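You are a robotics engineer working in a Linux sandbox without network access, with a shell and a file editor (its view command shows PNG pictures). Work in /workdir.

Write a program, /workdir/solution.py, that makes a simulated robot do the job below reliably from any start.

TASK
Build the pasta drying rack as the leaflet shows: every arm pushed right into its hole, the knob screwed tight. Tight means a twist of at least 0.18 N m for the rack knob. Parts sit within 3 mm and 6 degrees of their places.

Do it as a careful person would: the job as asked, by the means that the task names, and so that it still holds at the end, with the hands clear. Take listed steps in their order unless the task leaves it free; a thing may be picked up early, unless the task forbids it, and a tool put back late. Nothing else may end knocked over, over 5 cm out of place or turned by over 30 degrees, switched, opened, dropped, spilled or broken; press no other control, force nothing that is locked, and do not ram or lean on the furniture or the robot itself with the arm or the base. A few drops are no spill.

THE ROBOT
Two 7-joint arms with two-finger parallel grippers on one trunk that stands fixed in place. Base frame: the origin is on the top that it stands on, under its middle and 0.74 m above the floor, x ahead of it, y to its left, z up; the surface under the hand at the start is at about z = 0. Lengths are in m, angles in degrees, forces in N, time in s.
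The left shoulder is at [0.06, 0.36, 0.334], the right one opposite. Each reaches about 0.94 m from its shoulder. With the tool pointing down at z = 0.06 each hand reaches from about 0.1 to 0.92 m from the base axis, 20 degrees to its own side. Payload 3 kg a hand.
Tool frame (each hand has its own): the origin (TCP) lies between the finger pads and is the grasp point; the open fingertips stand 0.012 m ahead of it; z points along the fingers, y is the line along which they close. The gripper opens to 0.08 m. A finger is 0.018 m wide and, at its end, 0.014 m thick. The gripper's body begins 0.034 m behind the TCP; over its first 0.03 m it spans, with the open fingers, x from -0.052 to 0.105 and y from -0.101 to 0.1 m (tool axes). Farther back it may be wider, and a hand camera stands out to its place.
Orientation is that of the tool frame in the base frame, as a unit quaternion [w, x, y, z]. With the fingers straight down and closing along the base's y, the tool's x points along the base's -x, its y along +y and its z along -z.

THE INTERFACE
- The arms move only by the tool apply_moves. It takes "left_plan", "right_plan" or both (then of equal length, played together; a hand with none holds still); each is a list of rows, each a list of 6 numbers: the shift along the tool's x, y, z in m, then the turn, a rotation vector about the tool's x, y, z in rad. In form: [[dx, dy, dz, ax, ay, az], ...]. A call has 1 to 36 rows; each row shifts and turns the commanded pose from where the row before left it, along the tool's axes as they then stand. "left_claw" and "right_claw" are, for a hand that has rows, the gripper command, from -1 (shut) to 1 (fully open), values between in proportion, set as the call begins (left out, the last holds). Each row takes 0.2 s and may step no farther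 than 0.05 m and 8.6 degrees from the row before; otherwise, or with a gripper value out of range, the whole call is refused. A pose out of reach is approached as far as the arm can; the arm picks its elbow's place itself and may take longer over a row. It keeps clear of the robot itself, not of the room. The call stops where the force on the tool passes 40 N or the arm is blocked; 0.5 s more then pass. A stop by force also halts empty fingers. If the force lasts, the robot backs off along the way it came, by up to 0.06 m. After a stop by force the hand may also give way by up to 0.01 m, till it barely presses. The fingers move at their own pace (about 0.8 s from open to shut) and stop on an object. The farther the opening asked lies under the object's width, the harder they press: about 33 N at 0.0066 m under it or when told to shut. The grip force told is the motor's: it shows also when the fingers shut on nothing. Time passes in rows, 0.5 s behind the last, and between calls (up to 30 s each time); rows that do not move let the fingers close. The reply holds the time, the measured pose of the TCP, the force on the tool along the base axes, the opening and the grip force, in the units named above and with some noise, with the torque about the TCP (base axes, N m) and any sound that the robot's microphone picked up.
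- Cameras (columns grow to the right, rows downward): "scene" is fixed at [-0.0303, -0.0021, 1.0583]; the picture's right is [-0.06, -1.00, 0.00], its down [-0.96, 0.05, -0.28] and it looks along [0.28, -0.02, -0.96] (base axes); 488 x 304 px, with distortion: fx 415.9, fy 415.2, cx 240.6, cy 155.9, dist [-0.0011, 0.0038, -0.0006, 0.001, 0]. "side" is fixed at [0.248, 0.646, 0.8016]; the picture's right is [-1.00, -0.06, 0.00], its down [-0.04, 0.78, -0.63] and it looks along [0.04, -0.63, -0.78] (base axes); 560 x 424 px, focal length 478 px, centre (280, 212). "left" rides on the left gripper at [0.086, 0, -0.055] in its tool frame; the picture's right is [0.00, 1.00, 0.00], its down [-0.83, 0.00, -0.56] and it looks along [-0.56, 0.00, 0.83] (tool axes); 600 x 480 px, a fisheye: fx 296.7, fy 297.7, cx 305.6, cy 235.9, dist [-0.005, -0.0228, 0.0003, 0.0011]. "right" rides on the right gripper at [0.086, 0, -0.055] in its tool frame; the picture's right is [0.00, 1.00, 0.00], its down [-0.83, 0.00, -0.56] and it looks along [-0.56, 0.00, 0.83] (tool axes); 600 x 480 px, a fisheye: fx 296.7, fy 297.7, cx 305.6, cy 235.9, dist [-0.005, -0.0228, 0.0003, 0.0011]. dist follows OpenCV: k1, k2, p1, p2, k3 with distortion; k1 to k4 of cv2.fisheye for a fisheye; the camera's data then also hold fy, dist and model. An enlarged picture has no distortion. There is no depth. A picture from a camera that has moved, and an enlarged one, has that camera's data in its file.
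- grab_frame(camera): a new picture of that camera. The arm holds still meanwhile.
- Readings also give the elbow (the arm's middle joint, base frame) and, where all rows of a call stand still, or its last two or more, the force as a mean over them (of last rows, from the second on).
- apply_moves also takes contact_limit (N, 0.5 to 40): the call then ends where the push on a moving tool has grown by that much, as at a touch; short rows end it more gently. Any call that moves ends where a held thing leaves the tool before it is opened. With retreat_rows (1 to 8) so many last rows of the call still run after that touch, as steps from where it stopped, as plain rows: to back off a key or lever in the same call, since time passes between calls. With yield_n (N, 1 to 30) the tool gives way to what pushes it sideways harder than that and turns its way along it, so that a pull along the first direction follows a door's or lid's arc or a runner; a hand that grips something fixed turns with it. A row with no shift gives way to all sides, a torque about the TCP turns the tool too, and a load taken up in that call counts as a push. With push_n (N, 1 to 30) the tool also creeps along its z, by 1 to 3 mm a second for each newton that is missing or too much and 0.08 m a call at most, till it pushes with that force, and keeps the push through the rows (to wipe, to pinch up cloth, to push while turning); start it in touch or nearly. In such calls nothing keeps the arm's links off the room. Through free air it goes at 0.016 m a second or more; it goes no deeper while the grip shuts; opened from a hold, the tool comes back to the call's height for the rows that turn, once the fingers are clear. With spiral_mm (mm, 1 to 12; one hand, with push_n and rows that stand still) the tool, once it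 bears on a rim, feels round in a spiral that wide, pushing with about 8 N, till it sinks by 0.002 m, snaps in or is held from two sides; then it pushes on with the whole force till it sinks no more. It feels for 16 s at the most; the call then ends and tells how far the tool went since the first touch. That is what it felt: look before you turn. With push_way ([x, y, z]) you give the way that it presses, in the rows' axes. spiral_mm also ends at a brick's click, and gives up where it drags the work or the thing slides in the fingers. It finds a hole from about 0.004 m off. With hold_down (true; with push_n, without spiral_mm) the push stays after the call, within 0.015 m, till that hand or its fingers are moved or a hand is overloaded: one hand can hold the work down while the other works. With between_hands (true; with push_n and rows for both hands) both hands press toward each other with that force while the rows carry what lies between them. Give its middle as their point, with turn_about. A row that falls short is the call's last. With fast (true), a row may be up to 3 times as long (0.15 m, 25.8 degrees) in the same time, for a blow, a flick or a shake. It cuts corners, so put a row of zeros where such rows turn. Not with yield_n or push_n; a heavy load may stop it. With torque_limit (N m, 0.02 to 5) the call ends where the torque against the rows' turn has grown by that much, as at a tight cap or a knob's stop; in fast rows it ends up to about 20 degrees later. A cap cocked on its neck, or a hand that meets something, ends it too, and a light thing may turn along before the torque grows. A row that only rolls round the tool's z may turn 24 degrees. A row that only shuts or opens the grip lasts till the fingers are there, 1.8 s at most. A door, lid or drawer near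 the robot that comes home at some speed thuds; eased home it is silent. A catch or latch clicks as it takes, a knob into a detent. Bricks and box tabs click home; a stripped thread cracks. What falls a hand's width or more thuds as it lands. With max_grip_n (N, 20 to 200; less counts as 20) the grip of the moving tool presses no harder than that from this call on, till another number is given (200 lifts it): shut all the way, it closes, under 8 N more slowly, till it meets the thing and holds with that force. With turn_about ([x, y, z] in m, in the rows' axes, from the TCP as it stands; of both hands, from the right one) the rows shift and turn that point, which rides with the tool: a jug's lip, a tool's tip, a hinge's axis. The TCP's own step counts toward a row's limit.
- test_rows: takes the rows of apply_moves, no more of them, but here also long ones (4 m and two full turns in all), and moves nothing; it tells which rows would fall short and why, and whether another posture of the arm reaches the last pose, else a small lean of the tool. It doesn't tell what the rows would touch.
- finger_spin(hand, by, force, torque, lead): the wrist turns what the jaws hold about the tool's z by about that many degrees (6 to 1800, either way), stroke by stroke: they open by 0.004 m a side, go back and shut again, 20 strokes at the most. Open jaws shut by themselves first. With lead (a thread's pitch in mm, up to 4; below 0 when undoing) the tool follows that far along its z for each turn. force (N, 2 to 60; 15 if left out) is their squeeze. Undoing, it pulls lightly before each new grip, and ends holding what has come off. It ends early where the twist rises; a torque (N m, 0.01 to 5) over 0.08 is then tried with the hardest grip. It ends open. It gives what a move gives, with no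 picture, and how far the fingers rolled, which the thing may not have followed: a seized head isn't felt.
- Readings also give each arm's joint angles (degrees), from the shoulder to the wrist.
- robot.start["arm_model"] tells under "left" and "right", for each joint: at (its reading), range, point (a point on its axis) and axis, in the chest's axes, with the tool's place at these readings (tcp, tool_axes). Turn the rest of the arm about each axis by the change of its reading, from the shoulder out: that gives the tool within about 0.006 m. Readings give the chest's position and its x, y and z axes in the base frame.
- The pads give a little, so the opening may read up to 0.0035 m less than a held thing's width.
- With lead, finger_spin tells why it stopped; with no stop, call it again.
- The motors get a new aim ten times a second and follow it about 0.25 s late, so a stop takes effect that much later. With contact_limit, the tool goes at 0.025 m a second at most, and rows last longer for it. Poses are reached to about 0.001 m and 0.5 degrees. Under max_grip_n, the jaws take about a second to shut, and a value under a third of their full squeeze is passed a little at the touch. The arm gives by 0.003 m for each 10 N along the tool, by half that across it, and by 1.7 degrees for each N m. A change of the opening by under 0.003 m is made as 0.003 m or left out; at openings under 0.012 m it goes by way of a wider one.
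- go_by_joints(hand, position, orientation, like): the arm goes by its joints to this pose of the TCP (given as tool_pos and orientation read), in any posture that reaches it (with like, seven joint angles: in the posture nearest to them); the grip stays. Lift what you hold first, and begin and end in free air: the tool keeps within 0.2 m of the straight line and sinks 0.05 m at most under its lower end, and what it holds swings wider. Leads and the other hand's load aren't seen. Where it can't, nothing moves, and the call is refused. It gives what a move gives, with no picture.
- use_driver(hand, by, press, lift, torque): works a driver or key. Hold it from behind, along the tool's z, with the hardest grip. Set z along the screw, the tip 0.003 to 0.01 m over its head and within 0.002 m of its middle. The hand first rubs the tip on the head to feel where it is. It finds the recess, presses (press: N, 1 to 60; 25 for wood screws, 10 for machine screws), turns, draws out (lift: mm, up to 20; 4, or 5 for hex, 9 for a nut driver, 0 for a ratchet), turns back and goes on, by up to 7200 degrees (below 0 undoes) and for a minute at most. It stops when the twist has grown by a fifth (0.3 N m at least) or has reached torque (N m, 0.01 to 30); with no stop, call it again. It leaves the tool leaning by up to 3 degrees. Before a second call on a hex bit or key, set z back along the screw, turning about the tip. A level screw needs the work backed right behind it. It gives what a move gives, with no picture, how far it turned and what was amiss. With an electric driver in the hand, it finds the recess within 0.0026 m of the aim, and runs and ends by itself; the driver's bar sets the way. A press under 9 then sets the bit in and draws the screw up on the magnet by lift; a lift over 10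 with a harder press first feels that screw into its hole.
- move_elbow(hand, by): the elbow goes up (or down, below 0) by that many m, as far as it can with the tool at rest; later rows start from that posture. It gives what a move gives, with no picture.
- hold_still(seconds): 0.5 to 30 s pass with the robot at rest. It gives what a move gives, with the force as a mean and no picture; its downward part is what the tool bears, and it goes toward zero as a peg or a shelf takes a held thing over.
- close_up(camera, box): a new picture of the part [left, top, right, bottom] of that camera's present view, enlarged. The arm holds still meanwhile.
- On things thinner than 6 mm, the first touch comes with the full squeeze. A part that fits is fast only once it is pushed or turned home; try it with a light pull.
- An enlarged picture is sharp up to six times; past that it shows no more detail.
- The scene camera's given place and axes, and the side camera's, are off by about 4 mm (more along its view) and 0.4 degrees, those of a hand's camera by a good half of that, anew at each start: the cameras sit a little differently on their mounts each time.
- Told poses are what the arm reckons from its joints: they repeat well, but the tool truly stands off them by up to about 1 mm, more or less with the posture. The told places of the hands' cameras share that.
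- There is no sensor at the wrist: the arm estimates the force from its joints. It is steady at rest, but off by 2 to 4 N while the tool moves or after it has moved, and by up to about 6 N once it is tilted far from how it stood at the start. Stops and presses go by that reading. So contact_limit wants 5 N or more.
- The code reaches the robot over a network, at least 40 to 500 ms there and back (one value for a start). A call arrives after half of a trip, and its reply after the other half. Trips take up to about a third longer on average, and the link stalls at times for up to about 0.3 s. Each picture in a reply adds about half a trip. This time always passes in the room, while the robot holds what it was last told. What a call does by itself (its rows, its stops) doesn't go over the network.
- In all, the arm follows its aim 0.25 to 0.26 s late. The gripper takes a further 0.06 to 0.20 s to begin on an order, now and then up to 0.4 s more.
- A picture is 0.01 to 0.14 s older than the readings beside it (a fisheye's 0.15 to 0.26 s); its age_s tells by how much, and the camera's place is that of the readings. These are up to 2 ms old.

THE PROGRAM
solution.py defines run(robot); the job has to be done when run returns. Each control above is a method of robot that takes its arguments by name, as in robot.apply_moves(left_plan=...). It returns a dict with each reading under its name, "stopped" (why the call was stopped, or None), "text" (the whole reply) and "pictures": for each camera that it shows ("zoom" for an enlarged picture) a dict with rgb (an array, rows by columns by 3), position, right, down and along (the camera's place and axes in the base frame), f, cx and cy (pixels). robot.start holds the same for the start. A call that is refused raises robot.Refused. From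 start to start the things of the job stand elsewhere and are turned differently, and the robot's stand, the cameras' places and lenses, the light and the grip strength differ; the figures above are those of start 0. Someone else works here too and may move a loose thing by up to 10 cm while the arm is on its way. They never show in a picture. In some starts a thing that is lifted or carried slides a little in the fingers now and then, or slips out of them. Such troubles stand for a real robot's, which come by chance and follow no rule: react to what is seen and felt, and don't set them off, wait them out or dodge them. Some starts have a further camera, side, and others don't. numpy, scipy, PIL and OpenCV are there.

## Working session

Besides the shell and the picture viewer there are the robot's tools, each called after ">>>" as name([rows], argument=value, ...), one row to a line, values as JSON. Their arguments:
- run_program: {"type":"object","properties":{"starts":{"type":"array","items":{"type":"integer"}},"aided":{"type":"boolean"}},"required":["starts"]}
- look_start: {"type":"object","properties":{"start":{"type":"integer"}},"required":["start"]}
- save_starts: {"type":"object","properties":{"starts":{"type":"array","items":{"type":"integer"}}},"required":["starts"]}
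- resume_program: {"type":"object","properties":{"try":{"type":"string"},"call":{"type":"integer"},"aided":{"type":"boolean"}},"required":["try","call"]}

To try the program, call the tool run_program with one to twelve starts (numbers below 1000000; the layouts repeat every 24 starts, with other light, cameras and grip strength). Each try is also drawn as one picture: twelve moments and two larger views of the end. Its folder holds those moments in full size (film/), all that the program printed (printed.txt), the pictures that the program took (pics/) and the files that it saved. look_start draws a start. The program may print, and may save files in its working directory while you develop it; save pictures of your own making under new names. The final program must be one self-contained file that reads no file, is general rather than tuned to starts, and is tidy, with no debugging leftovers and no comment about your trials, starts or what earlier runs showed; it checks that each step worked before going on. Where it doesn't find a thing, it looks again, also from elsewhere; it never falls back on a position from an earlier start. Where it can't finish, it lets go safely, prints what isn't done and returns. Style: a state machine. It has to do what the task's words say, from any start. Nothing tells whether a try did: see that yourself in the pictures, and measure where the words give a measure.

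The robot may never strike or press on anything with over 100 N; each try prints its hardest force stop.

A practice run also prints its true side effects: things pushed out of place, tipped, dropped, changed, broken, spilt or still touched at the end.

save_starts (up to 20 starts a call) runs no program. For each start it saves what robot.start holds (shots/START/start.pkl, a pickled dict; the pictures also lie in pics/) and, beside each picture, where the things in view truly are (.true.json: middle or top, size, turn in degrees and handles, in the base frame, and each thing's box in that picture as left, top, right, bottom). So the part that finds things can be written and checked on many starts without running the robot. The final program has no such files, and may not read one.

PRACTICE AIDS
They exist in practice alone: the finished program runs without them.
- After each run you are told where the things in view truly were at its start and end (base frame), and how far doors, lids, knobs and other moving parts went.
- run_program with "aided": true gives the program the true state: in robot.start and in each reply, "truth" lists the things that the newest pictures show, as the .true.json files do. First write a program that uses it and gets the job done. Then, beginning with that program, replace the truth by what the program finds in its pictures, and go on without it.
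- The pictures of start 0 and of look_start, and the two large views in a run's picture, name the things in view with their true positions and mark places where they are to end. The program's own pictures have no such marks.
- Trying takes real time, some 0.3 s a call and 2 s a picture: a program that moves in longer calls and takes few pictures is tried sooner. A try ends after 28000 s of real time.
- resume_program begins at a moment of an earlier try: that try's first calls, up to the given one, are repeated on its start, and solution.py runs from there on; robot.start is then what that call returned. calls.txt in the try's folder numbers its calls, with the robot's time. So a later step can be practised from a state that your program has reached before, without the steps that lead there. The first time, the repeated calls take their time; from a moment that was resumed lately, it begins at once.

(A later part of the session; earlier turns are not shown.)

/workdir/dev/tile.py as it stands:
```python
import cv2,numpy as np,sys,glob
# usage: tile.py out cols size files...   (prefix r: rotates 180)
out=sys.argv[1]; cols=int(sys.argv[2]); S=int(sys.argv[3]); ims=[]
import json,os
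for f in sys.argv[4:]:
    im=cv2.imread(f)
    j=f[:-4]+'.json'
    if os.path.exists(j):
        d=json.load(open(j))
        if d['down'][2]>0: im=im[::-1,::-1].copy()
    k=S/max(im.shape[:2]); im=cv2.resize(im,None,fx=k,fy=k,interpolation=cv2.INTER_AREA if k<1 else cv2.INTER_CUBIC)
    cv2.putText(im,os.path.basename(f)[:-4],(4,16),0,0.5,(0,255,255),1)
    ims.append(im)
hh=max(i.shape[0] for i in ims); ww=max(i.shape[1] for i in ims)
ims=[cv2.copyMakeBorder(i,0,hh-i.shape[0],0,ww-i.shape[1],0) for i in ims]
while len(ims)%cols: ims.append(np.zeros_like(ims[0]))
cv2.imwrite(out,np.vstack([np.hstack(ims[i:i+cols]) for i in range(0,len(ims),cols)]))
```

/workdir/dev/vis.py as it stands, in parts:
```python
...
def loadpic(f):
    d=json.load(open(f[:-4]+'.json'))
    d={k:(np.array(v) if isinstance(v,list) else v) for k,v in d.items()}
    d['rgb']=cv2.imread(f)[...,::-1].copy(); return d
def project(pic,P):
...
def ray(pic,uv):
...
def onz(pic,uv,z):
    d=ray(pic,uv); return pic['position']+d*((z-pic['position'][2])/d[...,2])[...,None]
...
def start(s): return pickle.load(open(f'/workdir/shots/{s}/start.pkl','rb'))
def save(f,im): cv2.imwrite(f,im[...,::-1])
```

>>> run_program(starts=[5])

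```text
start 5: the program ran to its end; ended at 27 s after 25 calls; force stops 0; side effects: none; picture: runs/006_start5/film.png
truly, at the start (base frame, m): pasta rack stand middle [0.334, -0.051, 0.141], turned -120.0 degrees; green rack hub middle [0.057, 0.129, 0.013], turned -69.0 degrees; rack arm middle [0.39, 0.34, 0.024], turned 0.0 degrees; rack arm middle [0.368, -0.223, 0.024], turned 3.0 degrees; rack arm middle [0.39, 0.3, 0.024], turned 0.0 degrees; rack arm middle [0.37, -0.263, 0.024], turned 3.0 degrees; rack spacer middle [0.216, -0.231, 0.019], turned 72.0 degrees; white rack hub middle [0.248, 0.33, 0.021], turned -60.0 degrees; rack arm middle [0.39, 0.26, 0.024], turned 0.0 degrees; rack arm middle [0.373, -0.303, 0.024], turned 3.0 degrees; rack arm middle [0.39, 0.22, 0.024], turned 0.0 degrees; rack arm middle [0.375, -0.343, 0.024], turned 3.0 degrees; rack spacer middle [0.262, -0.35, 0.019], turned 154.0 degrees; red rack hub middle [0.245, 0.203, 0.021], turned 88.0 degrees; rack arm middle [0.39, 0.18, 0.024], turned 0.0 degrees; rack arm middle [0.378, -0.383, 0.024], turned 3.0 degrees
truly, at the end (base frame, m): pasta rack stand middle [0.334, -0.051, 0.141], turned -120.0 degrees; green rack hub middle [0.057, 0.129, 0.013], turned -69.0 degrees; rack arm middle [0.39, 0.34, 0.024], turned 0.0 degrees; rack arm middle [0.368, -0.223, 0.024], turned 3.0 degrees; rack arm middle [0.39, 0.3, 0.024], turned 0.0 degrees; rack arm middle [0.37, -0.263, 0.024], turned 3.0 degrees; rack spacer middle [0.216, -0.231, 0.019], turned 72.0 degrees; white rack hub middle [0.248, 0.33, 0.021], turned -60.0 degrees; rack arm middle [0.39, 0.26, 0.024], turned 0.0 degrees; rack arm middle [0.373, -0.303, 0.024], turned 3.0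 degrees; rack arm middle [0.39, 0.22, 0.024], turned 0.0 degrees; rack arm middle [0.375, -0.343, 0.024], turned 3.0 degrees; rack spacer middle [0.262, -0.35, 0.019], turned 154.0 degrees; red rack hub middle [0.245, 0.203, 0.021], turned 88.0 degrees; rack arm middle [0.39, 0.18, 0.024], turned 0.0 degrees; rack arm middle [0.378, -0.383, 0.024], turned 3.0 degrees
right 2.7 [0.421, -0.299, 0.3602] [9.2, -33.8, 0.3, 147.0, 0.2, 66.8, 9.4] [-0.046, -0.3771, 0.6431]
left 5.4 [0.4137, 0.3443, 0.3877] [32.4, -72.5, -39.7, 173.8, -81.2, 34.4, 54.8] [-0.1499, 0.556, 0.4899]
left 7.2 [0.4214, 0.3491, 0.6214] [41.5, -72.5, -23.8, 150.9, -67.3, 41.9, 47.4] [-0.127, 0.5689, 0.5009]
left 9.1 [0.3002, 0.2003, 0.5487] [68.1, -91.8, -23.2, 164.0, -43.9, 49.0, 21.4] [-0.028, 0.6671, 0.4]
left 11.3 [0.42, 0.0491, 0.399] [108.0, -78.0, -72.2, 147.7, -50.1, 35.4, -22.5] [0.2289, 0.6251, 0.4241]
left 12.3 [0.4199, 0.0003, 0.4011] [116.4, -72.6, -74.5, 143.8, -52.7, 29.7, -17.4] [0.262, 0.5889, 0.4499]
zoom left [ 0.42 -0.3   0.44] [188. 175. 424. 412.] 2.07 times; it has an f, cx and cy of its own
right 16.1 [0.4189, -0.3006, 0.3601] [27.3, -35.7, -15.8, 147.1, -9.8, 67.8, -71.9] [-0.036, -0.4352, 0.6369]
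zoom left [ 0.42 -0.3   0.44] [188. 174. 424. 411.] 2.07 times; it has an f, cx and cy of its own
zoom left [ 0.42 -0.3   0.39] [253. 203. 358. 308.] 5.53 times; it has an f, cx and cy of its own
right 17.6 [0.4205, -0.3, 0.3595] [27.4, -35.3, -15.8, 146.9, -9.8, 67.7, -71.9] [-0.0339, -0.4341, 0.6379]
zoom left [ 0.42 -0.3   0.39] [253. 203. 358. 308.] 5.53 times; it has an f, cx and cy of its own
left 21.6 [0.3501, 0.2005, 0.3604] [104.7, -83.8, -57.8, 141.3, -40.4, 99.4, -74.4] [0.2061, 0.6421, 0.4119]
left 23.3 [0.3492, 0.2501, 0.1994] [87.8, -81.9, -79.2, 155.7, -56.8, 85.9, -87.3] [0.129, 0.674, 0.394]
time: 26.6
left_tool_pos: [0.4, 0.3004, 0.3]
left_orientation: [0.0, -0.002, 1.0, 0.001]
left_force: [-0.4, 1.1, 0.2]
left_moment: [-0.01, 0.1, 0.08]
left_width: 0.08
left_gripper_force: 0.0
left_joint angles: [1.5, -35.0, 8.3, 156.7, 5.5, 58.3, 5.6]
left_elbow: [-0.055, 0.3512, 0.64]
right_tool_pos: [0.4204, -0.3003, 0.3594]
right_orientation: [0.0, 0.707, -0.707, 0.0]
right_force: [0.0, 0.1, 0.9]
right_moment: [-0.11, -0.07, 0.18]
right_width: 0.0
right_gripper_force: 17.6
right_joint angles: [27.4, -35.3, -15.8, 147.0, -9.8, 67.6, -71.9]
right_elbow: [-0.0339, -0.4341, 0.6379]
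chest position: [-0.0, -0.0, 0.3339]
chest axes: [[1.0, 0.0, 0.0], [0.0, 1.0, 0.0], [0.0, 0.0, 1.0]]
left 26.6 [0.4, 0.3004, 0.3] [1.5, -35.0, 8.3, 156.7, 5.5, 58.3, 5.6] [-0.055, 0.3512, 0.64]
every row is in reach
every row is in reach
every row is in reach
```

```bash
cd /workdir; ls runs/006_start5/pics/*.png; python3 dev/tile.py dev/v.png 4 500 $(ls runs/006_start5/pics/*.png | grep -v 000_)
```

```text
runs/006_start5/pics/000_left.png
runs/006_start5/pics/000_right.png
runs/006_start5/pics/000_scene.png
runs/006_start5/pics/000_side.png
runs/006_start5/pics/004_left.png
runs/006_start5/pics/006_left.png
runs/006_start5/pics/008_left.png
runs/006_start5/pics/011_left.png
runs/006_start5/pics/013_zoom.png
runs/006_start5/pics/015_zoom.png
runs/006_start5/pics/016_zoom.png
runs/006_start5/pics/020_zoom.png
runs/006_start5/pics/022_left.png
runs/006_start5/pics/025_left.png
```

View /workdir/dev/v.png

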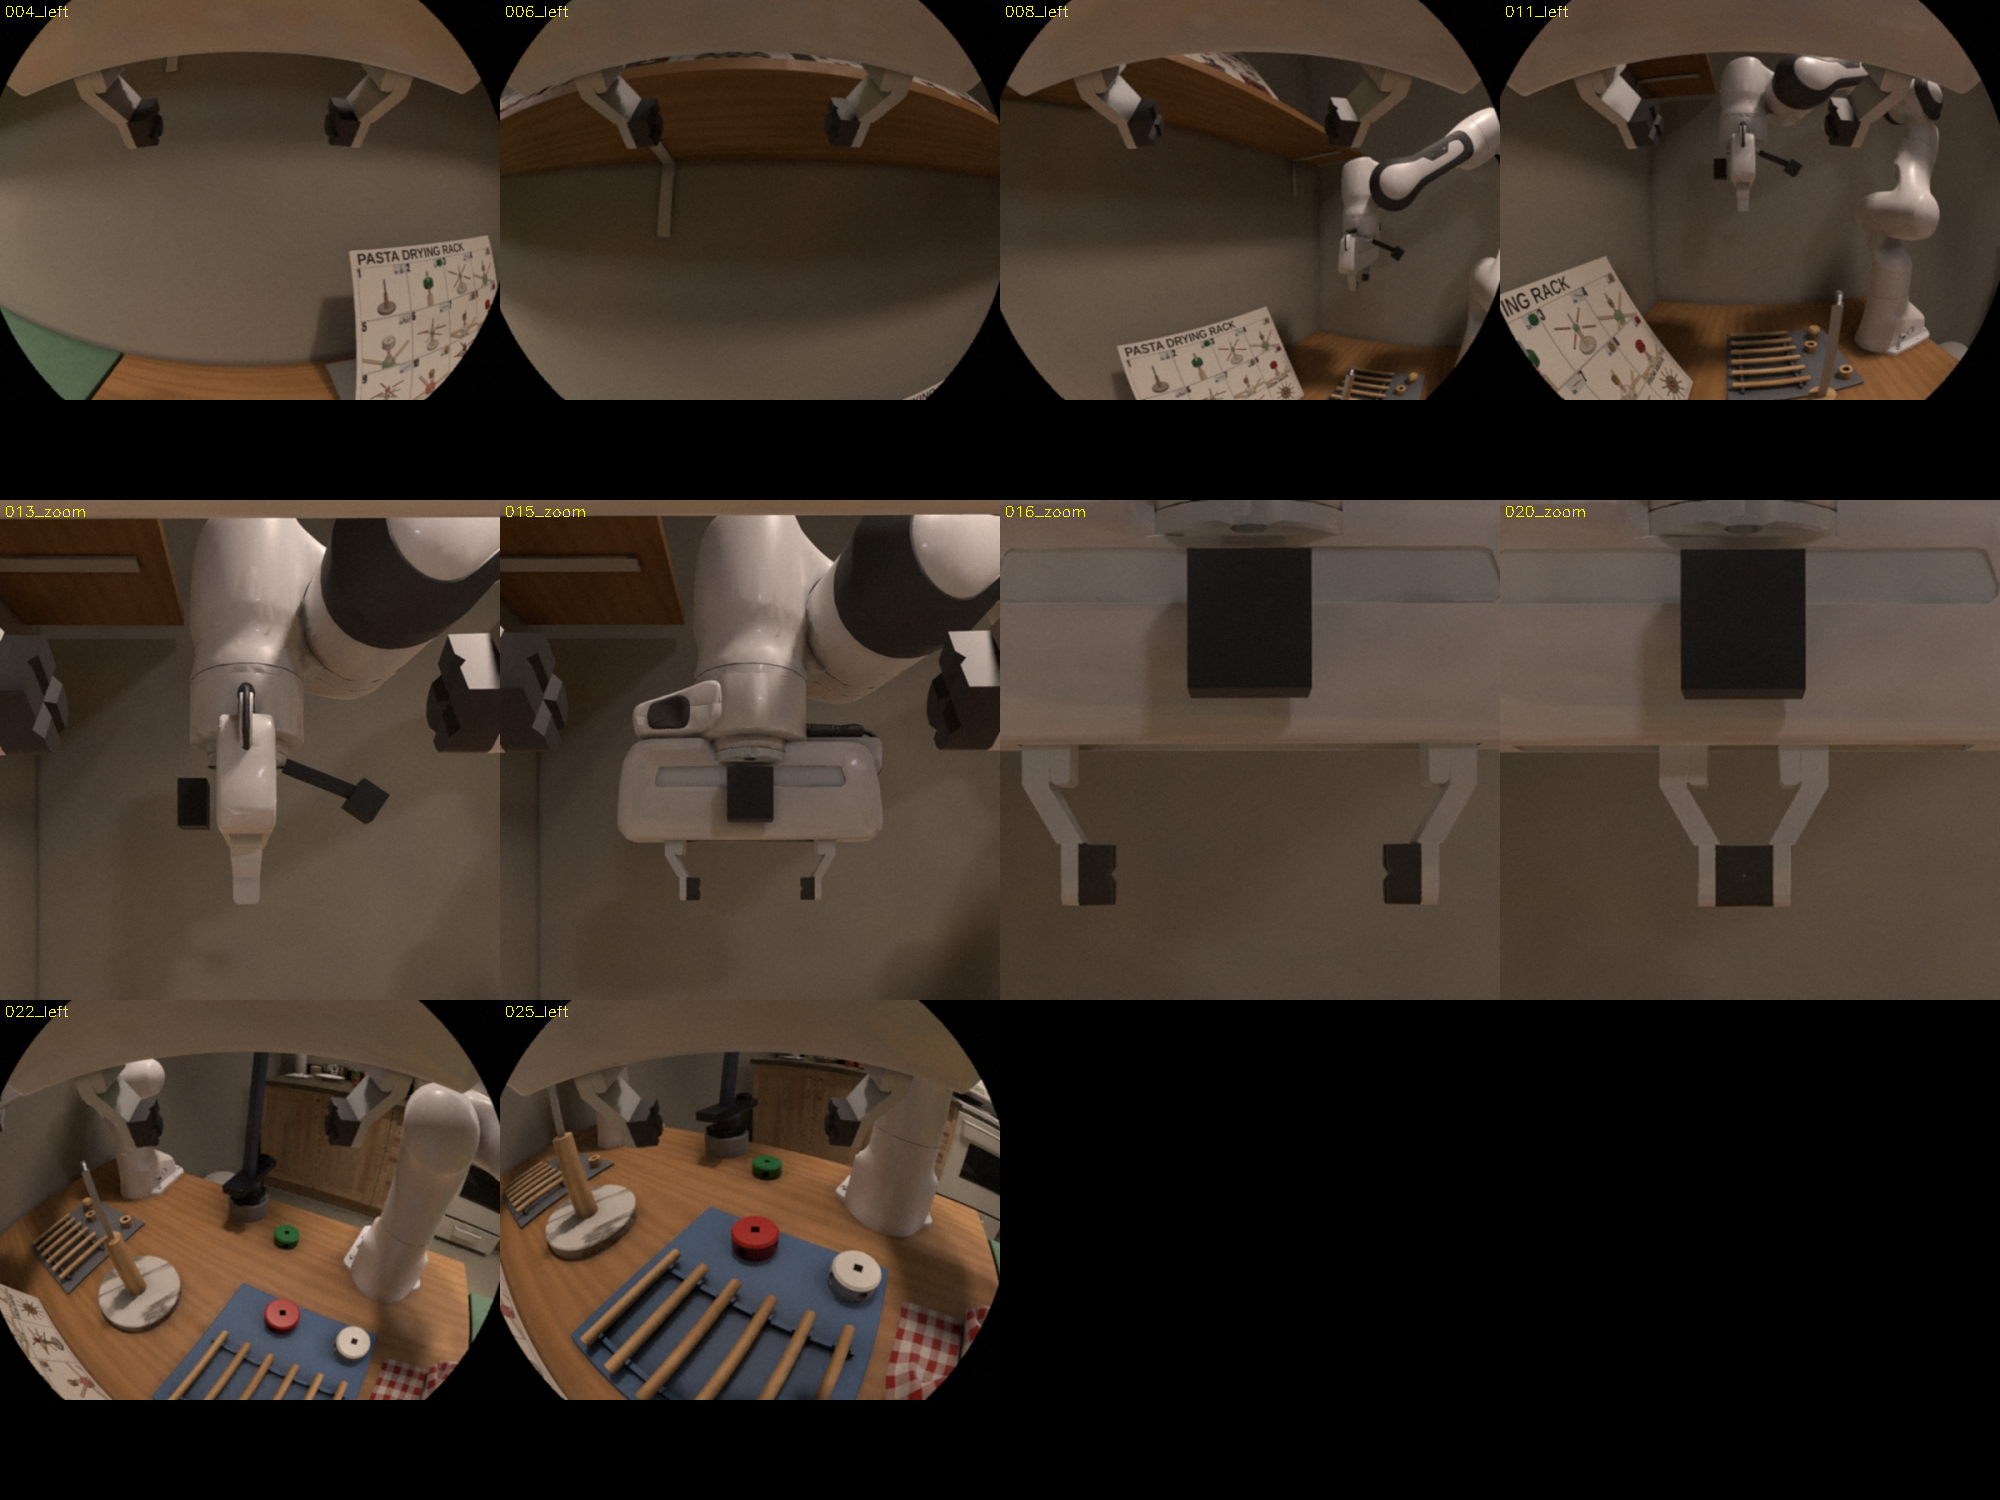

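```bash
cd /workdir; python3 -c "
import sys; sys.path.insert(0,'dev')
from vis import *
np.set_printoptions(precision=4,suppress=True)
def P(n): return loadpic(f'runs/006_start5/pics/{n}.png')
def un(pic,x,y,S=500):
    h,w=pic['rgb'].shape[:2]; k=max(h,w)/S
    u,v=x*k,y*k
    return np.array([w-1-u,h-1-v]) if pic['down'][2]>0 else np.array([u,v])
def onp(pic,uv,ax,val):
    d=ray(pic,uv); return pic['position']+d*(val-pic['position'][ax])/d[ax]
p=P('006_left'); a=onp(p,un(p,250,162),0,0.74); print('shelf rear',a); print('front',onp(p,un(p,250,70),2,a[2]), 'bracket bottom',onp(p,un(p,165,237),0,0.735))
p=P('004_left'); print('leaflet top ray',p['position'],ray(p,un(p,350,251)))
q=P('008_left')
def tri(p,a,q,b):
    A=np.zeros((3,3));B=np.zeros(3)
    for pic,uv in((p,a),(q,b)):
        d=ray(pic,uv);M=np.eye(3)-np.outer(d,d);A+=M;B+=M@pic['position']
    return np.linalg.solve(A,B)
print('leaflet TL',tri(p,un(p,350,251),q,un(q,118,346)),'TR',tri(p,un(p,488,236),q,un(q,267,307)))
# gripper side view, plane y=-0.30
p=P('013_zoom'); T=np.array([0.421,-0.299,0.3602])
for n,(x,y) in dict(tipL=(233,403),tipR=(260,403),palmL=(218,330),palmR=(276,330),boxLb=(178,328),boxLt=(178,279),cam_r=(389,295),cam_b=(368,323),cam_t=(364,278),l7L=(191,200),l7R=(304,200),l7b=(205,240)).items():
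    print(n,onp(p,un(p,x,y),1,-0.299)-T)
p=P('015_zoom'); T=np.array([0.4189,-0.3006,0.3601])
for n,(x,y) in dict(handLb=(130,340),handL=(118,322),handR=(382,322),handTop=(140,242),cableR=(380,232),cableT=(360,224),pilot=(133,215),pilotT=(215,181),fingL=(165,345),fingR=(335,345),boxL=(227,320),boxR=(273,320)).items():
    print(n,onp(p,un(p,x,y),1,-0.30)-T)
p=P('016_zoom')
for n,(x,y) in dict(padIn=(115,403),padOut=(80,403),fingOut=(62,403),padTop=(115,346),groove=(110,374),g1=(115,366),g2=(115,383),knee=(22,285),palm=(22,246),padInR=(385,403)).items():
    print(n,onp(p,un(p,x,y),1,-0.292)-T)
p=P('022_left');q=P('025_left')
print('clamp tip',tri(p,un(p,224,185),q,un(q,198,113)))
print('foot',onz(p,un(p,248,221),0),onz(q,un(q,228,158),0))
"

```

```text
shelf rear [0.74   0.3385 0.7313]
front [0.5148 0.3435 0.7313] bracket bottom [0.735  0.4797 0.5992]
leaflet top ray [0.32   0.3447 0.3515] [ 0.8846 -0.414  -0.2148]
leaflet TL [0.6971 0.1638 0.2566] TR [ 0.687  -0.2672  0.2547]
tipL [ 0.011   0.     -0.0151]
tipR [-0.0097  0.     -0.015 ]
palmL [0.0227 0.     0.0407]
palmR [-0.0217  0.      0.0409]
boxLb [0.0533 0.     0.0421]
boxLt [0.0535 0.     0.0797]
cam_r [-0.1082  0.      0.0681]
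cam_b [-0.0922  0.      0.0466]
cam_t [-0.089   0.      0.0811]
l7L [0.0438 0.     0.1404]
l7R [-0.0428  0.      0.1408]
l7b [0.033  0.     0.1097]
handLb [0.0923 0.0006 0.0319]
handL [0.1016 0.0006 0.0457]
handR [-0.1009  0.0006  0.0464]
handTop [0.085  0.0006 0.1072]
cableR [-0.0993  0.0006  0.1156]
cableT [-0.0839  0.0006  0.1217]
pilot [0.0905 0.0006 0.128 ]
pilotT [0.0276 0.0006 0.1544]
fingL [0.0655 0.0006 0.0282]
fingR [-0.0648  0.0006  0.0286]
boxL [0.0181 0.0006 0.0475]
boxR [-0.0172  0.0006  0.0476]
padIn [ 0.0377  0.0086 -0.0129]
padOut [ 0.0475  0.0086 -0.0129]
fingOut [ 0.0526  0.0086 -0.0129]
padTop [0.0378 0.0086 0.0032]
groove [ 0.0391  0.0086 -0.0047]
g1 [ 0.0377  0.0086 -0.0025]
g2 [ 0.0377  0.0086 -0.0073]
knee [0.064  0.0086 0.0202]
palm [0.064  0.0086 0.0312]
padInR [-0.0382  0.0086 -0.0127]
clamp tip [ 0.0561 -0.0238  0.0931]
foot [0.0375 0.0308 0.    ] [0.0482 0.0377 0.    ]
```

```bash
cd /workdir; python3 -c "
import sys; sys.path.insert(0,'dev')
from vis import *
np.set_printoptions(precision=4,suppress=True)
def P(n): return loadpic(f'runs/005_start5/pics/{n}.png')
def un(pic,x,y,S=480):
    h,w=pic['rgb'].shape[:2]; k=max(h,w)/S
    u,v=x*k,y*k
    return np.array([w-1-u,h-1-v]) if pic['down'][2]>0 else np.array([u,v])
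def onp(pic,uv,ax,val):
    d=ray(pic,uv); return pic['position']+d*(val-pic['position'][ax])/d[ax]
p=P('018_zoom')
for n,(x,y) in dict(top=(235,125),sl=(206,170),sr=(265,170),shoulderL=(187,221),shoulderR=(285,221),mid=(251,221)).items(): print(n,onp(p,un(p,x,y),1,-0.051))
p=P('020_zoom')
for n,(x,y) in dict(cl=(163,166),cr=(317,166)).items(): print(n,onp(p,un(p,x,y),1,-0.051))
p=P('021_zoom')
for n,(x,y) in dict(cl=(191,418),cr=(291,418)).items(): print(n,onp(p,un(p,x,y),1,-0.051))
p=P('008_zoom')
c=[onz(p,un(p,x,y),0.034) for x,y in [(192,161),(237,161),(242,212),(196,212)]]
print(c,[np.linalg.norm(c[i]-c[i-1]) for i in range(4)])
c=[onz(p,un(p,x,y),0.034) for x,y in [(107,185),(328,210),(205,70),(230,324)]]
print(np.linalg.norm(c[0]-c[1]),np.linalg.norm(c[2]-c[3]))
"
python3 - <<'E'
import cv2,numpy as np
a=cv2.imread('/workdir/runs/005_start5/pics/009_zoom.png')[::-1,::-1][60:400,30:400]
b=cv2.imread('/workdir/runs/006_start5/pics/025_left.png')[::-1,::-1][60:400,200:470]
a=cv2.resize(a,None,fx=2.5,fy=2.5,interpolation=cv2.INTER_CUBIC);b=cv2.resize(b,None,fx=2.5,fy=2.5,interpolation=cv2.INTER_CUBIC)
cv2.imwrite('/workdir/dev/v.png',(255*(np.hstack([a,b])/255.)**0.6).astype(np.uint8))
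E
```

```text
top [ 0.3344 -0.051   0.2807]
sl [ 0.338 -0.051  0.275]
sr [ 0.3306 -0.051   0.275 ]
shoulderL [ 0.3404 -0.051   0.2686]
shoulderR [ 0.3281 -0.051   0.2685]
mid [ 0.3324 -0.051   0.2685]
cl [ 0.3489 -0.051   0.1609]
cr [ 0.3181 -0.051   0.1608]
cl [ 0.3519 -0.051   0.0249]
cr [ 0.3137 -0.051   0.0247]
[array([0.2552, 0.3374, 0.034 ]), array([0.2552, 0.3269, 0.034 ]), array([0.2448, 0.327 , 0.034 ]), array([0.2448, 0.3374, 0.034 ])] [np.float64(0.010383256966270129), np.float64(0.010497770861965261), np.float64(0.010383273241114786), np.float64(0.01042762937127808)]
0.050237027703492004 0.05135682948115407
```

View /workdir/dev/v.png

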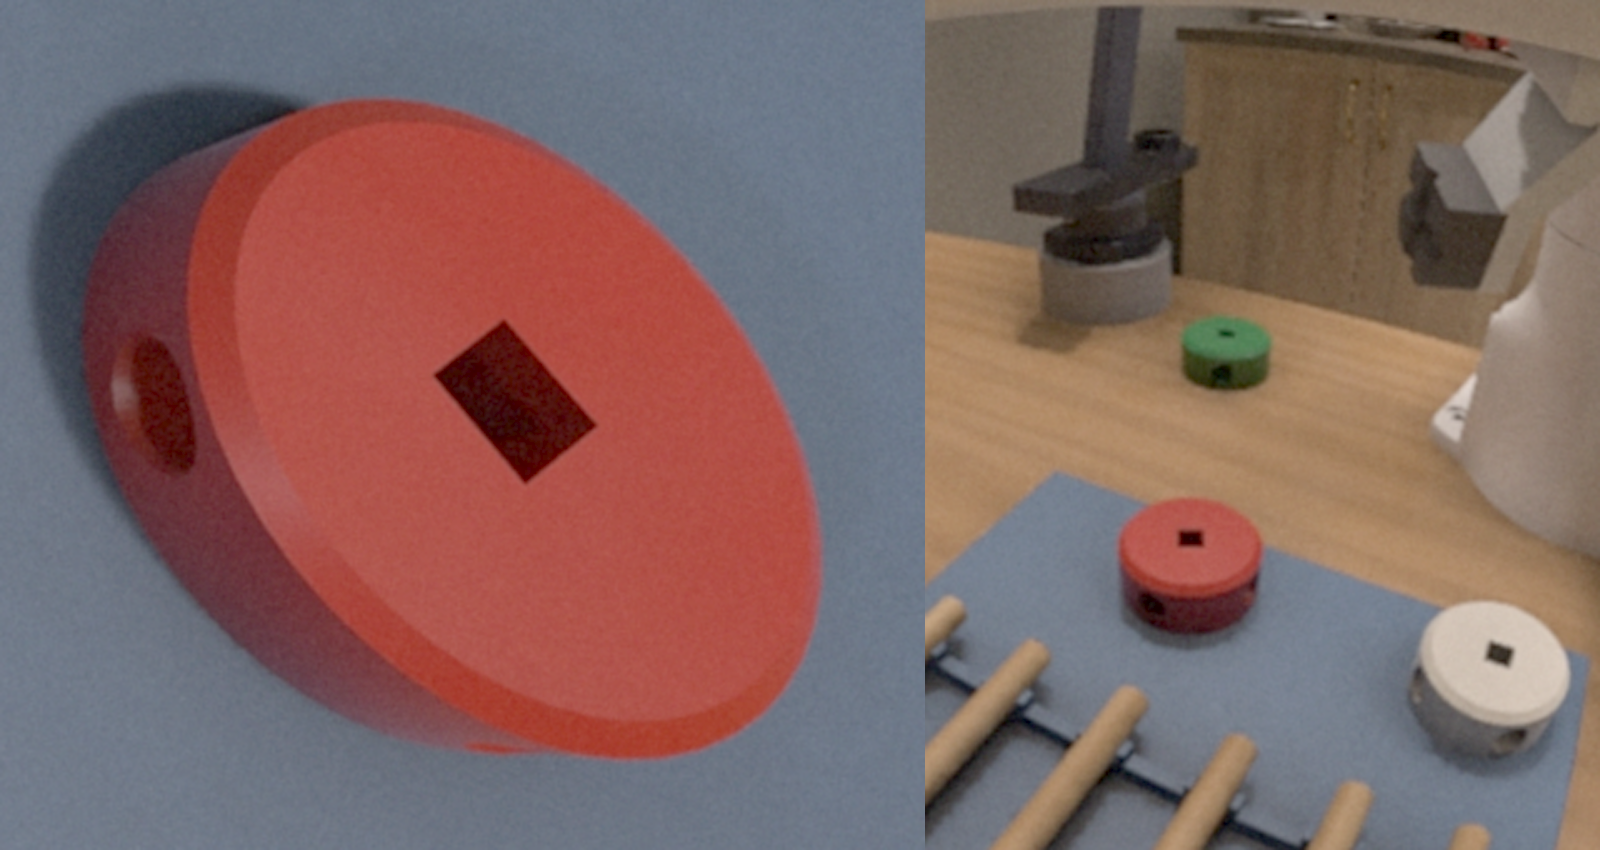

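```bash
mkdir -p /workdir/src; cd /workdir; cat > src/10_geom.py <<'E'
# ---------------------------------------------------------------- geometry

UP = np.array([0.0, 0.0, 1.0])
HANDS = ("left", "right")


def unit(v):
    v = np.asarray(v, float)
    return v / np.linalg.norm(v, axis=-1, keepdims=True)


def rot(vector):
    """Rotation matrix of a rotation vector."""
    return Rotation.from_rotvec(vector).as_matrix()


def rotvec(matrix):
    return Rotation.from_matrix(matrix).as_rotvec()


def heading(angle):
    """Level unit vector at this angle from the base's x."""
    return np.array([np.cos(angle), np.sin(angle), 0.0])


def bearing(v):
    return float(np.arctan2(v[1], v[0]))


def wrap(angle, period=2 * np.pi):
    return (angle + period / 2) % period - period / 2


def between(a, b):
    """Angle between two directions."""
    return float(np.arccos(np.clip(unit(a) @ unit(b), -1, 1)))


def flat(v):
    return np.array([v[0], v[1], 0.0])


def axes(z, x):
    """Right-handed axes with this z, and with x as near to the given one as can be."""
    z = unit(z)
    x = unit(x - (x @ z) * z)
    return np.column_stack([x, np.cross(z, x), z])


class Pose:
    """A rigid frame: origin p and axes R."""

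    def __init__(self, p=(0, 0, 0), R=None):
        self.p = np.array(p, float)
        self.R = np.eye(3) if R is None else np.array(R, float)

    x = property(lambda self: self.R[:, 0])
    y = property(lambda self: self.R[:, 1])
    z = property(lambda self: self.R[:, 2])

    def __mul__(self, other):
        return Pose(self.p + self.R @ other.p, self.R @ other.R)

    def __call__(self, points):
        return self.p + np.asarray(points, float) @ self.R.T

    def inverse(self):
        return Pose(-self.R.T @ self.p, self.R.T)

    def shifted(self, by):
        return Pose(self.p + by, self.R)

    def turned(self, vector, about=None):
        """This frame turned by a rotation vector (outer axes) about a point."""
        turn = rot(vector)
        about = self.p if about is None else about
        return Pose(about + turn @ (self.p - about), turn @ self.R)

    def toward(self, other, share):
        return Pose(self.p + share * (other.p - self.p), rot(share * rotvec(other.R @ self.R.T)) @ self.R)

    def gap(self, other):
        """Distance and angle to another frame."""
        return np.linalg.norm(other.p - self.p), np.linalg.norm(rotvec(self.R.T @ other.R))


def pointing_down(position, facing, lean=0.0):
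    """Tool pose whose camera looks toward the bearing 'facing'; lean tips the fingers that way."""
    ahead = heading(facing)
    return Pose(position, axes(np.sin(lean) * ahead - np.cos(lean) * UP, -np.cos(lean) * ahead - np.sin(lean) * UP))
E
cat > src/20_arm.py <<'E'
# ---------------------------------------------------------------- arm model


def _hand_spheres():
    """Spheres (x, y, z, radius) round the gripper's body, its camera and the last link, in the tool frame."""
    out = [(0, y, z, 0.028) for y in np.linspace(-0.077, 0.077, 7) for z in (-0.058, -0.085)]
    out += [(0, y, -0.107, 0.02) for y in (-0.085, -0.055, 0.055, 0.085)]
    out += [(-0.035, 0, z, 0.024) for z in (-0.054, -0.07)]
    out += [(0.09, 0, -0.064, 0.022), (0.062, 0, -0.076, 0.012), (0.04, 0, -0.085, 0.012)]
    out += [(0, 0, z, 0.047) for z in (-0.125, -0.155)]
    out += [(0.048 * a, 0.048 * b, -0.13, 0.028) for a in (-1, 1) for b in (-1, 1)]
    return np.array(out)


def finger_spheres(opening):
    w = opening / 2
    return np.array([(x, s * (w + y), z, r) for s in (-1, 1) for x in (-0.003, 0.003)
                     for y, z, r in ((0.007, 0.004, 0.008), (0.012, -0.008, 0.008), (0.019, -0.023, 0.01))])


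class ArmModel:
    """Forward and inverse kinematics of one arm, and spheres that cover its links."""

    def __init__(self, data, chest):
        self.at = np.radians(data["at"])
        self.low, self.high = np.radians(data["range"]).T
        self.points = chest(data["point"])
        self.axes = unit(np.array(data["axis"]) @ chest.R.T)
        tool = chest.R @ np.array(data["tool_axes"]).T
        self.tool = Pose(chest(data["tcp"]), axes(tool[:, 2], tool[:, 0]))
        self.shoulder = self.points[1]
        self.cross = np.array([np.cross(np.eye(3), a) for a in self.axes])
        self.easy = np.radians([0, -20, 0, 135, 0, 60, 0])
        self._cover_links()

    def _cover_links(self):
        shoulder, upper, elbow, wrist = self.points[1:5]
        a2, a4, a6 = self.axes[[1, 3, 5]]
        fore = self.axes[4] * np.sign(self.axes[4] @ (wrist - elbow))
        foot = flat(shoulder)
        links = [
            [(foot + (-x, 0, 0.045), 0.085) for x in (0.01, 0.06)]
            + [(foot + z * UP, 0.062) for z in (0.12, 0.16, 0.2, 0.25)],
            [(shoulder + s * a2, 0.066) for s in (-0.066, 0, 0.066)],
            [(shoulder + t * (upper - shoulder), 0.064) for t in (0.25, 0.45)],
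            [(shoulder + t * (upper - shoulder), 0.064) for t in (0.62, 0.8)]
            + [(elbow + s * a4, 0.064) for s in (-0.05, 0.05)],
            [(wrist - t * fore, 0.064) for t in (0.32, 0.26)],
            [(wrist - 0.2 * fore, 0.06), (wrist - 0.18 * fore + 0.05 * a6, 0.05), (wrist + 0.072 * a6, 0.058)]
            + [(wrist - t * fore + 0.085 * a6, 0.04) for t in (0.06, 0.115)],
            [(wrist, 0.058)] + [(self.tool((0, 0, z)), 0.054) for z in (-0.2, -0.24)],
        ]
        self.link = np.array([i for i, spheres in enumerate(links) for _ in spheres])
        self.centres = np.array([c for spheres in links for c, _ in spheres])
        self.radii = np.array([r for spheres in links for _, r in spheres])
        self.hand = _hand_spheres()

    def frames(self, q):
        """Turn and shift of each link (the foot first) from the model's own posture, for rows of joint angles."""
        q = np.atleast_2d(q) - self.at
        R = np.empty((len(q), 8, 3, 3))
        t = np.zeros((len(q), 8, 3))
        R[:, 0] = np.eye(3)
        for i, K in enumerate(self.cross):
            turn = np.eye(3) + np.sin(q[:, i, None, None]) * K + (1 - np.cos(q[:, i, None, None])) * (K @ K)
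            R[:, i + 1] = R[:, i] @ turn
            t[:, i + 1] = t[:, i] + (R[:, i] - R[:, i + 1]) @ self.points[i]
        return R, t

    def forward(self, q):
        R, t = self.frames(q)
        return Pose(t[0, 7] + R[0, 7] @ self.tool.p, R[0, 7] @ self.tool.R)

    def spheres(self, q, extra):
        """Centres and radii of the links' spheres, the hand's, and the extra ones given in the tool frame."""
        R, t = self.frames(q)
        riding = np.vstack([self.hand, extra])
        links = np.einsum("nkij,kj->nki", R[:, self.link], self.centres) + t[:, self.link]
        hand = self.tool(riding[:, :3]) @ R[:, 7].transpose(0, 2, 1) + t[:, 7, None]
        return np.concatenate([links, hand], 1), np.concatenate([self.radii, riding[:, 3]])

    def solve(self, pose, seeds, rounds=40):
        """Joint angles that reach the pose from each seed by least motion, and which of them got there."""
        q = np.atleast_2d(seeds).copy()
        low, high = self.low + 0.03, self.high - 0.03
        for _ in range(rounds):
            R, t = self.frames(q)
            tcp = t[:, 7] + R[:, 7] @ self.tool.p
            error = np.hstack([pose.p - tcp, 0.25 * rotvec(pose.R @ (R[:, 7] @ self.tool.R).transpose(0, 2, 1))])
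            size = np.linalg.norm(error, axis=1)
            if size.max() < 1e-4:
                break
            spin = np.einsum("nkij,kj->nki", R[:, :7], self.axes)
            lever = tcp[:, None] - np.einsum("nkij,kj->nki", R[:, :7], self.points) - t[:, :7]
            J = np.concatenate([np.cross(spin, lever), 0.25 * spin], 2)
            error *= np.minimum(1, 0.1 / (size + 1e-9))[:, None]
            for _ in range(2):
                step = (J @ np.linalg.solve(J.transpose(0, 2, 1) @ J + 2e-4 * np.eye(6), error[..., None]))[..., 0]
                J[((q <= low) & (step < 0)) | ((q >= high) & (step > 0))] = 0
            q = np.clip(q + step, low, high)
        return q, size < 5e-4

    def postures(self, pose, rng, count=48):
        """Different postures that reach the pose."""
        seeds = self.easy + rng.normal(size=(count, 7)) * [0.9, 0.5, 0.9, 0.2, 0.8, 0.4, 1.3]
        seeds[:, 0] += bearing(pose.p - self.shoulder) * self.axes[0, 2] * rng.uniform(0, 1, count)
        q, reached = self.solve(pose, np.clip(seeds, self.low + 0.1, self.high - 0.1))
        return q[reached]

    def follow(self, q, poses):
        """Joint angles along straight moves through the poses, or None where the arm can't follow."""
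        path, here = [q], self.forward(q)
        for pose in poses:
            distance, angle = here.gap(pose)
            count = int(max(distance / 0.015, angle / 0.1)) + 1
            for k in range(1, count + 1):
                step, reached = self.solve(here.toward(pose, k / count), path[-1], 12)
                if not reached[0] or np.abs(step[0] - path[-1]).max() > 0.35:
                    return None
                path.append(step[0])
            here = pose
        return np.array(path)

    def slack(self, q):
        """How far each posture is from its nearest joint limit."""
        return np.minimum(q - self.low, self.high - q).min(-1)
E
cat > src/00_head.py <<'E'
"""Builds the pasta drying rack."""

import cv2
import numpy as np
from scipy.optimize import least_squares
from scipy.spatial.transform import Rotation
E
cat > dev/mod.py <<'E'
import glob,sys,types
def load(pattern='/workdir/src/[0-8]*.py'):
    m=types.ModuleType('sol'); sys.modules['sol']=m
    for f in sorted(glob.glob(pattern)): exec(compile(open(f).read(),f,'exec'),m.__dict__)
    return m
E
python3 - <<'E'
import sys; sys.path.insert(0,'/workdir/dev')
from vis import *; import mod; S=mod.load()
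ims=[]
for s,cam in ((5,'scene'),(13,'scene'),(0,'side'),(22,'scene')):
    d=start(s); pic=d['pictures'][cam]; im=cv2.resize(pic['rgb'],None,fx=1.7,fy=1.7,interpolation=cv2.INTER_CUBIC)
    for h in ('left','right'):
        A=S.ArmModel(d['arm_model'][h],S.Pose(d['chest position'],np.array(d['chest axes']).T))
        q=np.radians(d[h+'_joint angles']); print(A.forward(q).p,d[h+'_tool_pos'])
        C,r=A.spheres(q,S.finger_spheres(0.08))
        for c,rr in zip(C[0],r):
            uv=project(pic,c)*1.7; z=(c-pic['position'])@pic['along']
            if z>0.05: cv2.circle(im,tuple(int(x) for x in uv),int(1.7*pic['f']*rr/z),(0,255,0),1)
    ims.append(cv2.copyMakeBorder(im,0,730-im.shape[0],0,960-im.shape[1],0))
save('/workdir/dev/v.png',np.vstack([np.hstack(ims[:2])[:520],np.hstack(ims[2:])]))
d=start(5)
A=S.ArmModel(d['arm_model']['left'],S.Pose(d['chest position'],np.array(d['chest axes']).T))
for q,p in (([32.4,-72.5,-39.7,173.8,-81.2,34.4,54.8],[0.4137,0.3443,0.3877]),([104.7,-83.8,-57.8,141.3,-40.4,99.4,-74.4],[0.3501,0.2005,0.3604]),([1.5,-35.0,8.3,156.7,5.5,58.3,5.6],[0.4,0.3004,0.3])):
    print(A.forward(np.radians(q)).p-p)
import time; t=time.time(); Q=A.postures(S.pointing_down([0.198,0.33,0.03],0),np.random.default_rng(0)); print(time.time()-t,len(Q)); print(np.degrees(Q).round())
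E
```

```text
[0.53522308 0.29779196 0.28504445] [0.5352, 0.2976, 0.2854]
[ 0.64219564 -0.16184184  0.33567131] [0.6421, -0.1619, 0.3359]
[0.63132158 0.2280169  0.31246566] [0.6314, 0.2286, 0.3123]
[ 0.55013841 -0.29068621  0.30240814] [0.5501, -0.2897, 0.3024]
[0.49283629 0.30578002 0.34752389] [0.4924, 0.3056, 0.3468]
[ 0.54843728 -0.10956056  0.26682473] [0.549, -0.1097, 0.2674]
[0.45428192 0.34918469 0.36773159] [0.4546, 0.3492, 0.3679]
[ 0.62569297 -0.14062172  0.34459125] [0.6254, -0.1408, 0.3448]
[ 9.71561943e-05 -1.26072720e-04 -3.46130734e-05]
[-9.03247413e-05 -1.97616629e-04 -3.78068191e-04]
[-0.0004214   0.00020931 -0.00060477]
0.015974760055541992 8
[[  34.   13.   -6.  170.  154.    3. -126.]
 [  26.   13.   -2.  169.  162.    2. -139.]
 [  -1.   13.    2.  169. -162.    2. -197.]
 [  -1.   13.    2.  169. -162.    2. -197.]
 [  31.   13.   -4.  169.  157.    2. -130.]
 [  34.   13.   -5.  170.  155.    3. -126.]
 [  26.   13.   -2.  169.  162.    2. -139.]
 [  26.   13.   -2.  169.  162.    2. -139.]]
```

View /workdir/dev/v.png

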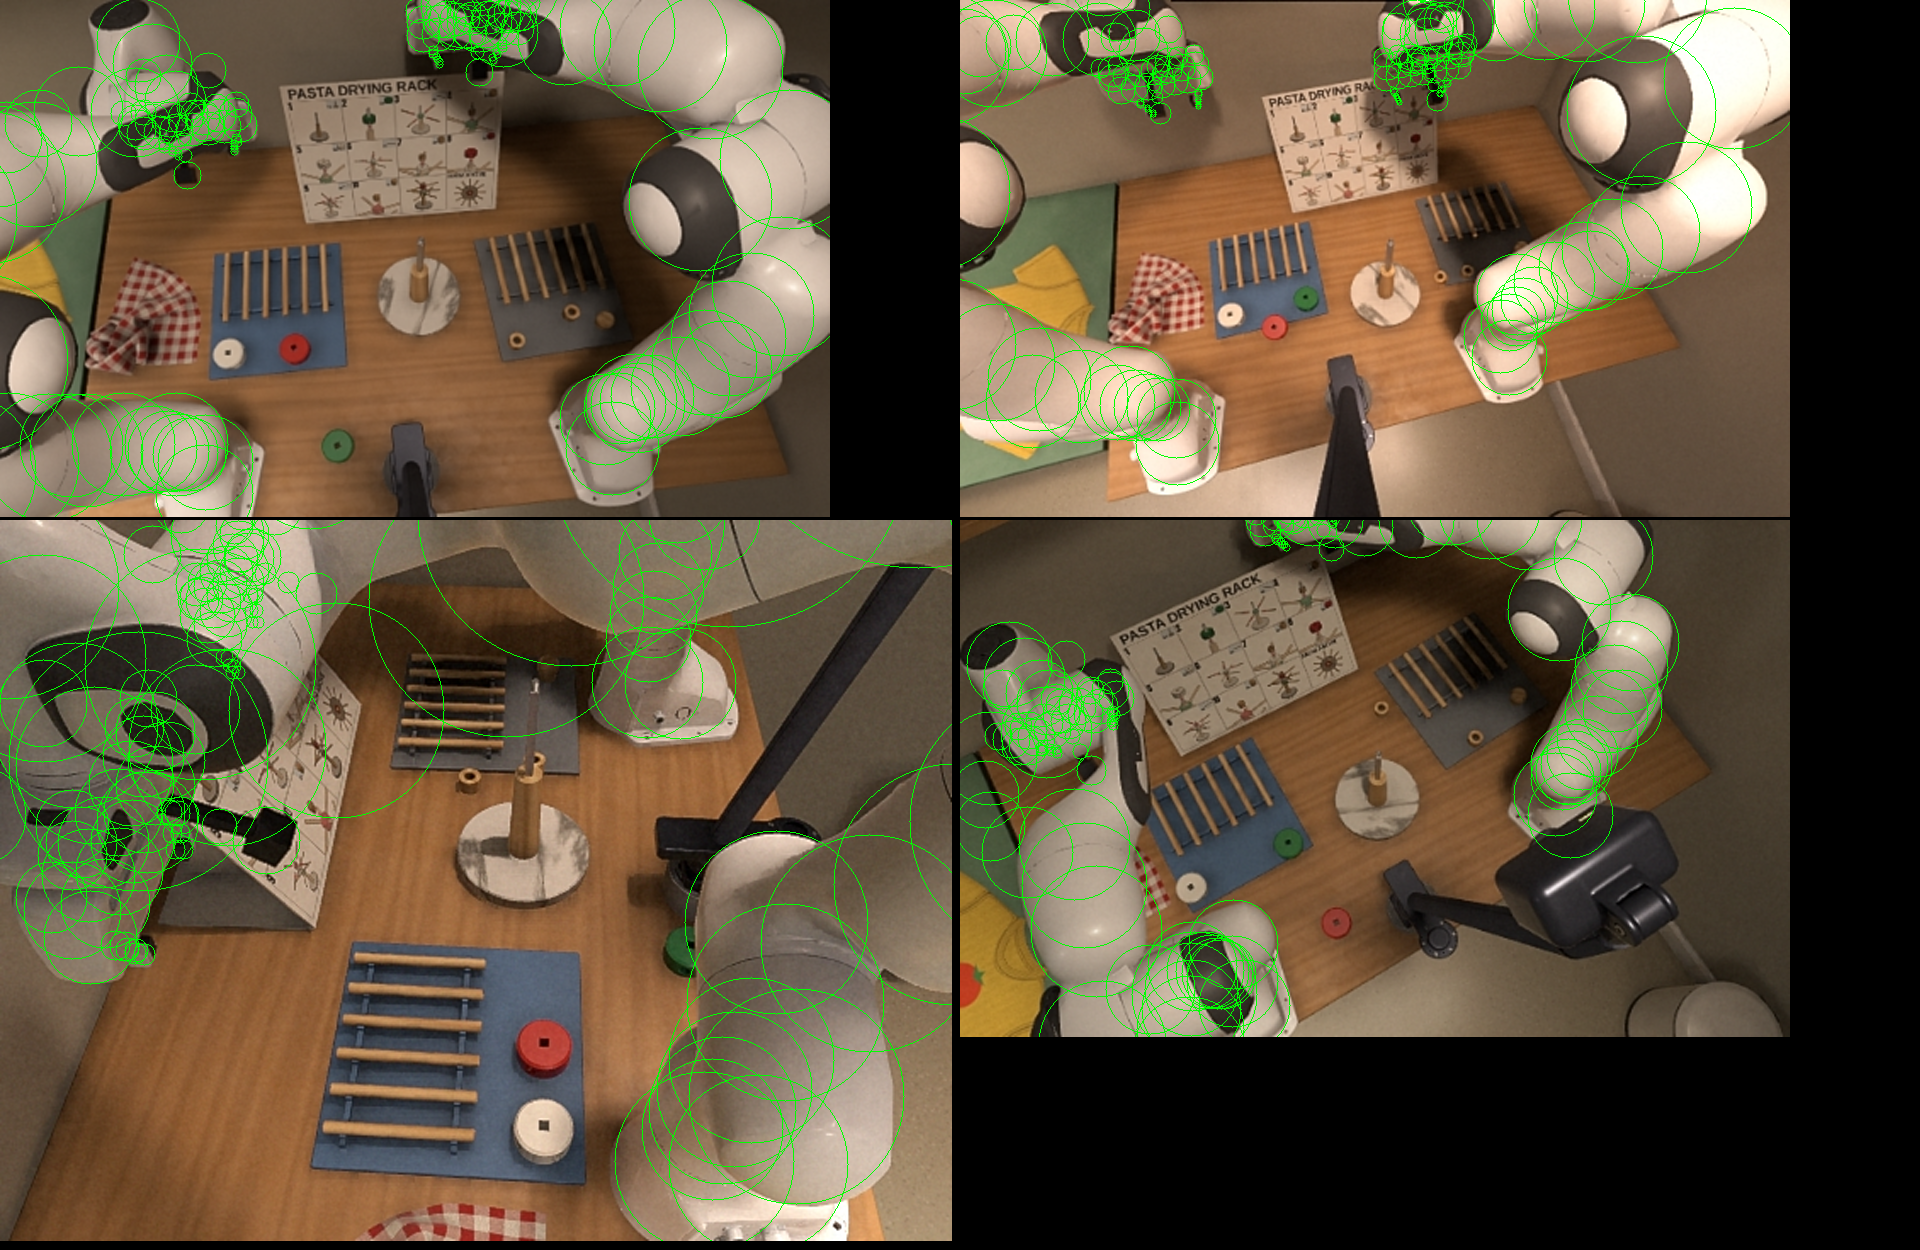

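```bash
cd /workdir; python3 - <<'E'
import sys; sys.path.insert(0,'/workdir/dev')
from vis import *
np.set_printoptions(precision=3,suppress=True)
def onp(pic,uv,ax,val):
    d=ray(pic,uv); return pic['position']+d*(val-pic['position'][ax])/d[ax]
p=start(0)['pictures']['side']
for x,y in ((735,825),(925,570),(657,822),(657,850),(880,600),(920,620)): print(onp(p,np.array([x,y-520])/1.7,1,0))
p=start(22)['pictures']['scene']
for x,y in ((1410,900),(1560,935),(1505,880),(1570,840)): print(onp(p,np.array([x-960,y-520])/1.7,1,0))
p=start(6)['pictures']['scene']
for x,y in ((185,155),(0,105)): print(onp(p,np.array([x,y])/1.25,1,0))
E
python3 - <<'E'
import re
f='/workdir/src/20_arm.py'; s=open(f).read()
s=s.replace("""        a2, a4, a6 = self.axes[[1, 3, 5]]
""","""        a2, a4 = self.axes[[1, 3]]
        a6 = -np.sign(shoulder[1]) * self.axes[5]
""")
s=s.replace("for z in (-0.2, -0.24)]","for z in (-0.2, -0.25)]")
s=s.replace("[(foot + (-x, 0, 0.045), 0.085) for x in (0.01, 0.06)]","[(foot + (-x, 0, 0.03), r) for x, r in ((0.0, 0.078), (0.06, 0.1))] + [(foot + 0.08 * UP, 0.07)]")
open(f,'w').write(s)
E
```

```text
[-0.01   0.     0.124]
[-0.089  0.     0.439]
[0.078 0.    0.123]
[0.07  0.    0.075]
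[-0.063  0.     0.411]
[-0.104  0.     0.393]
[0.015 0.    0.046]
[-0.15   0.     0.789]
[-0.084  0.     0.734]
[-0.096  0.     0.935]
[0.002 0.    0.094]
[-0.151  0.     0.7  ]
```

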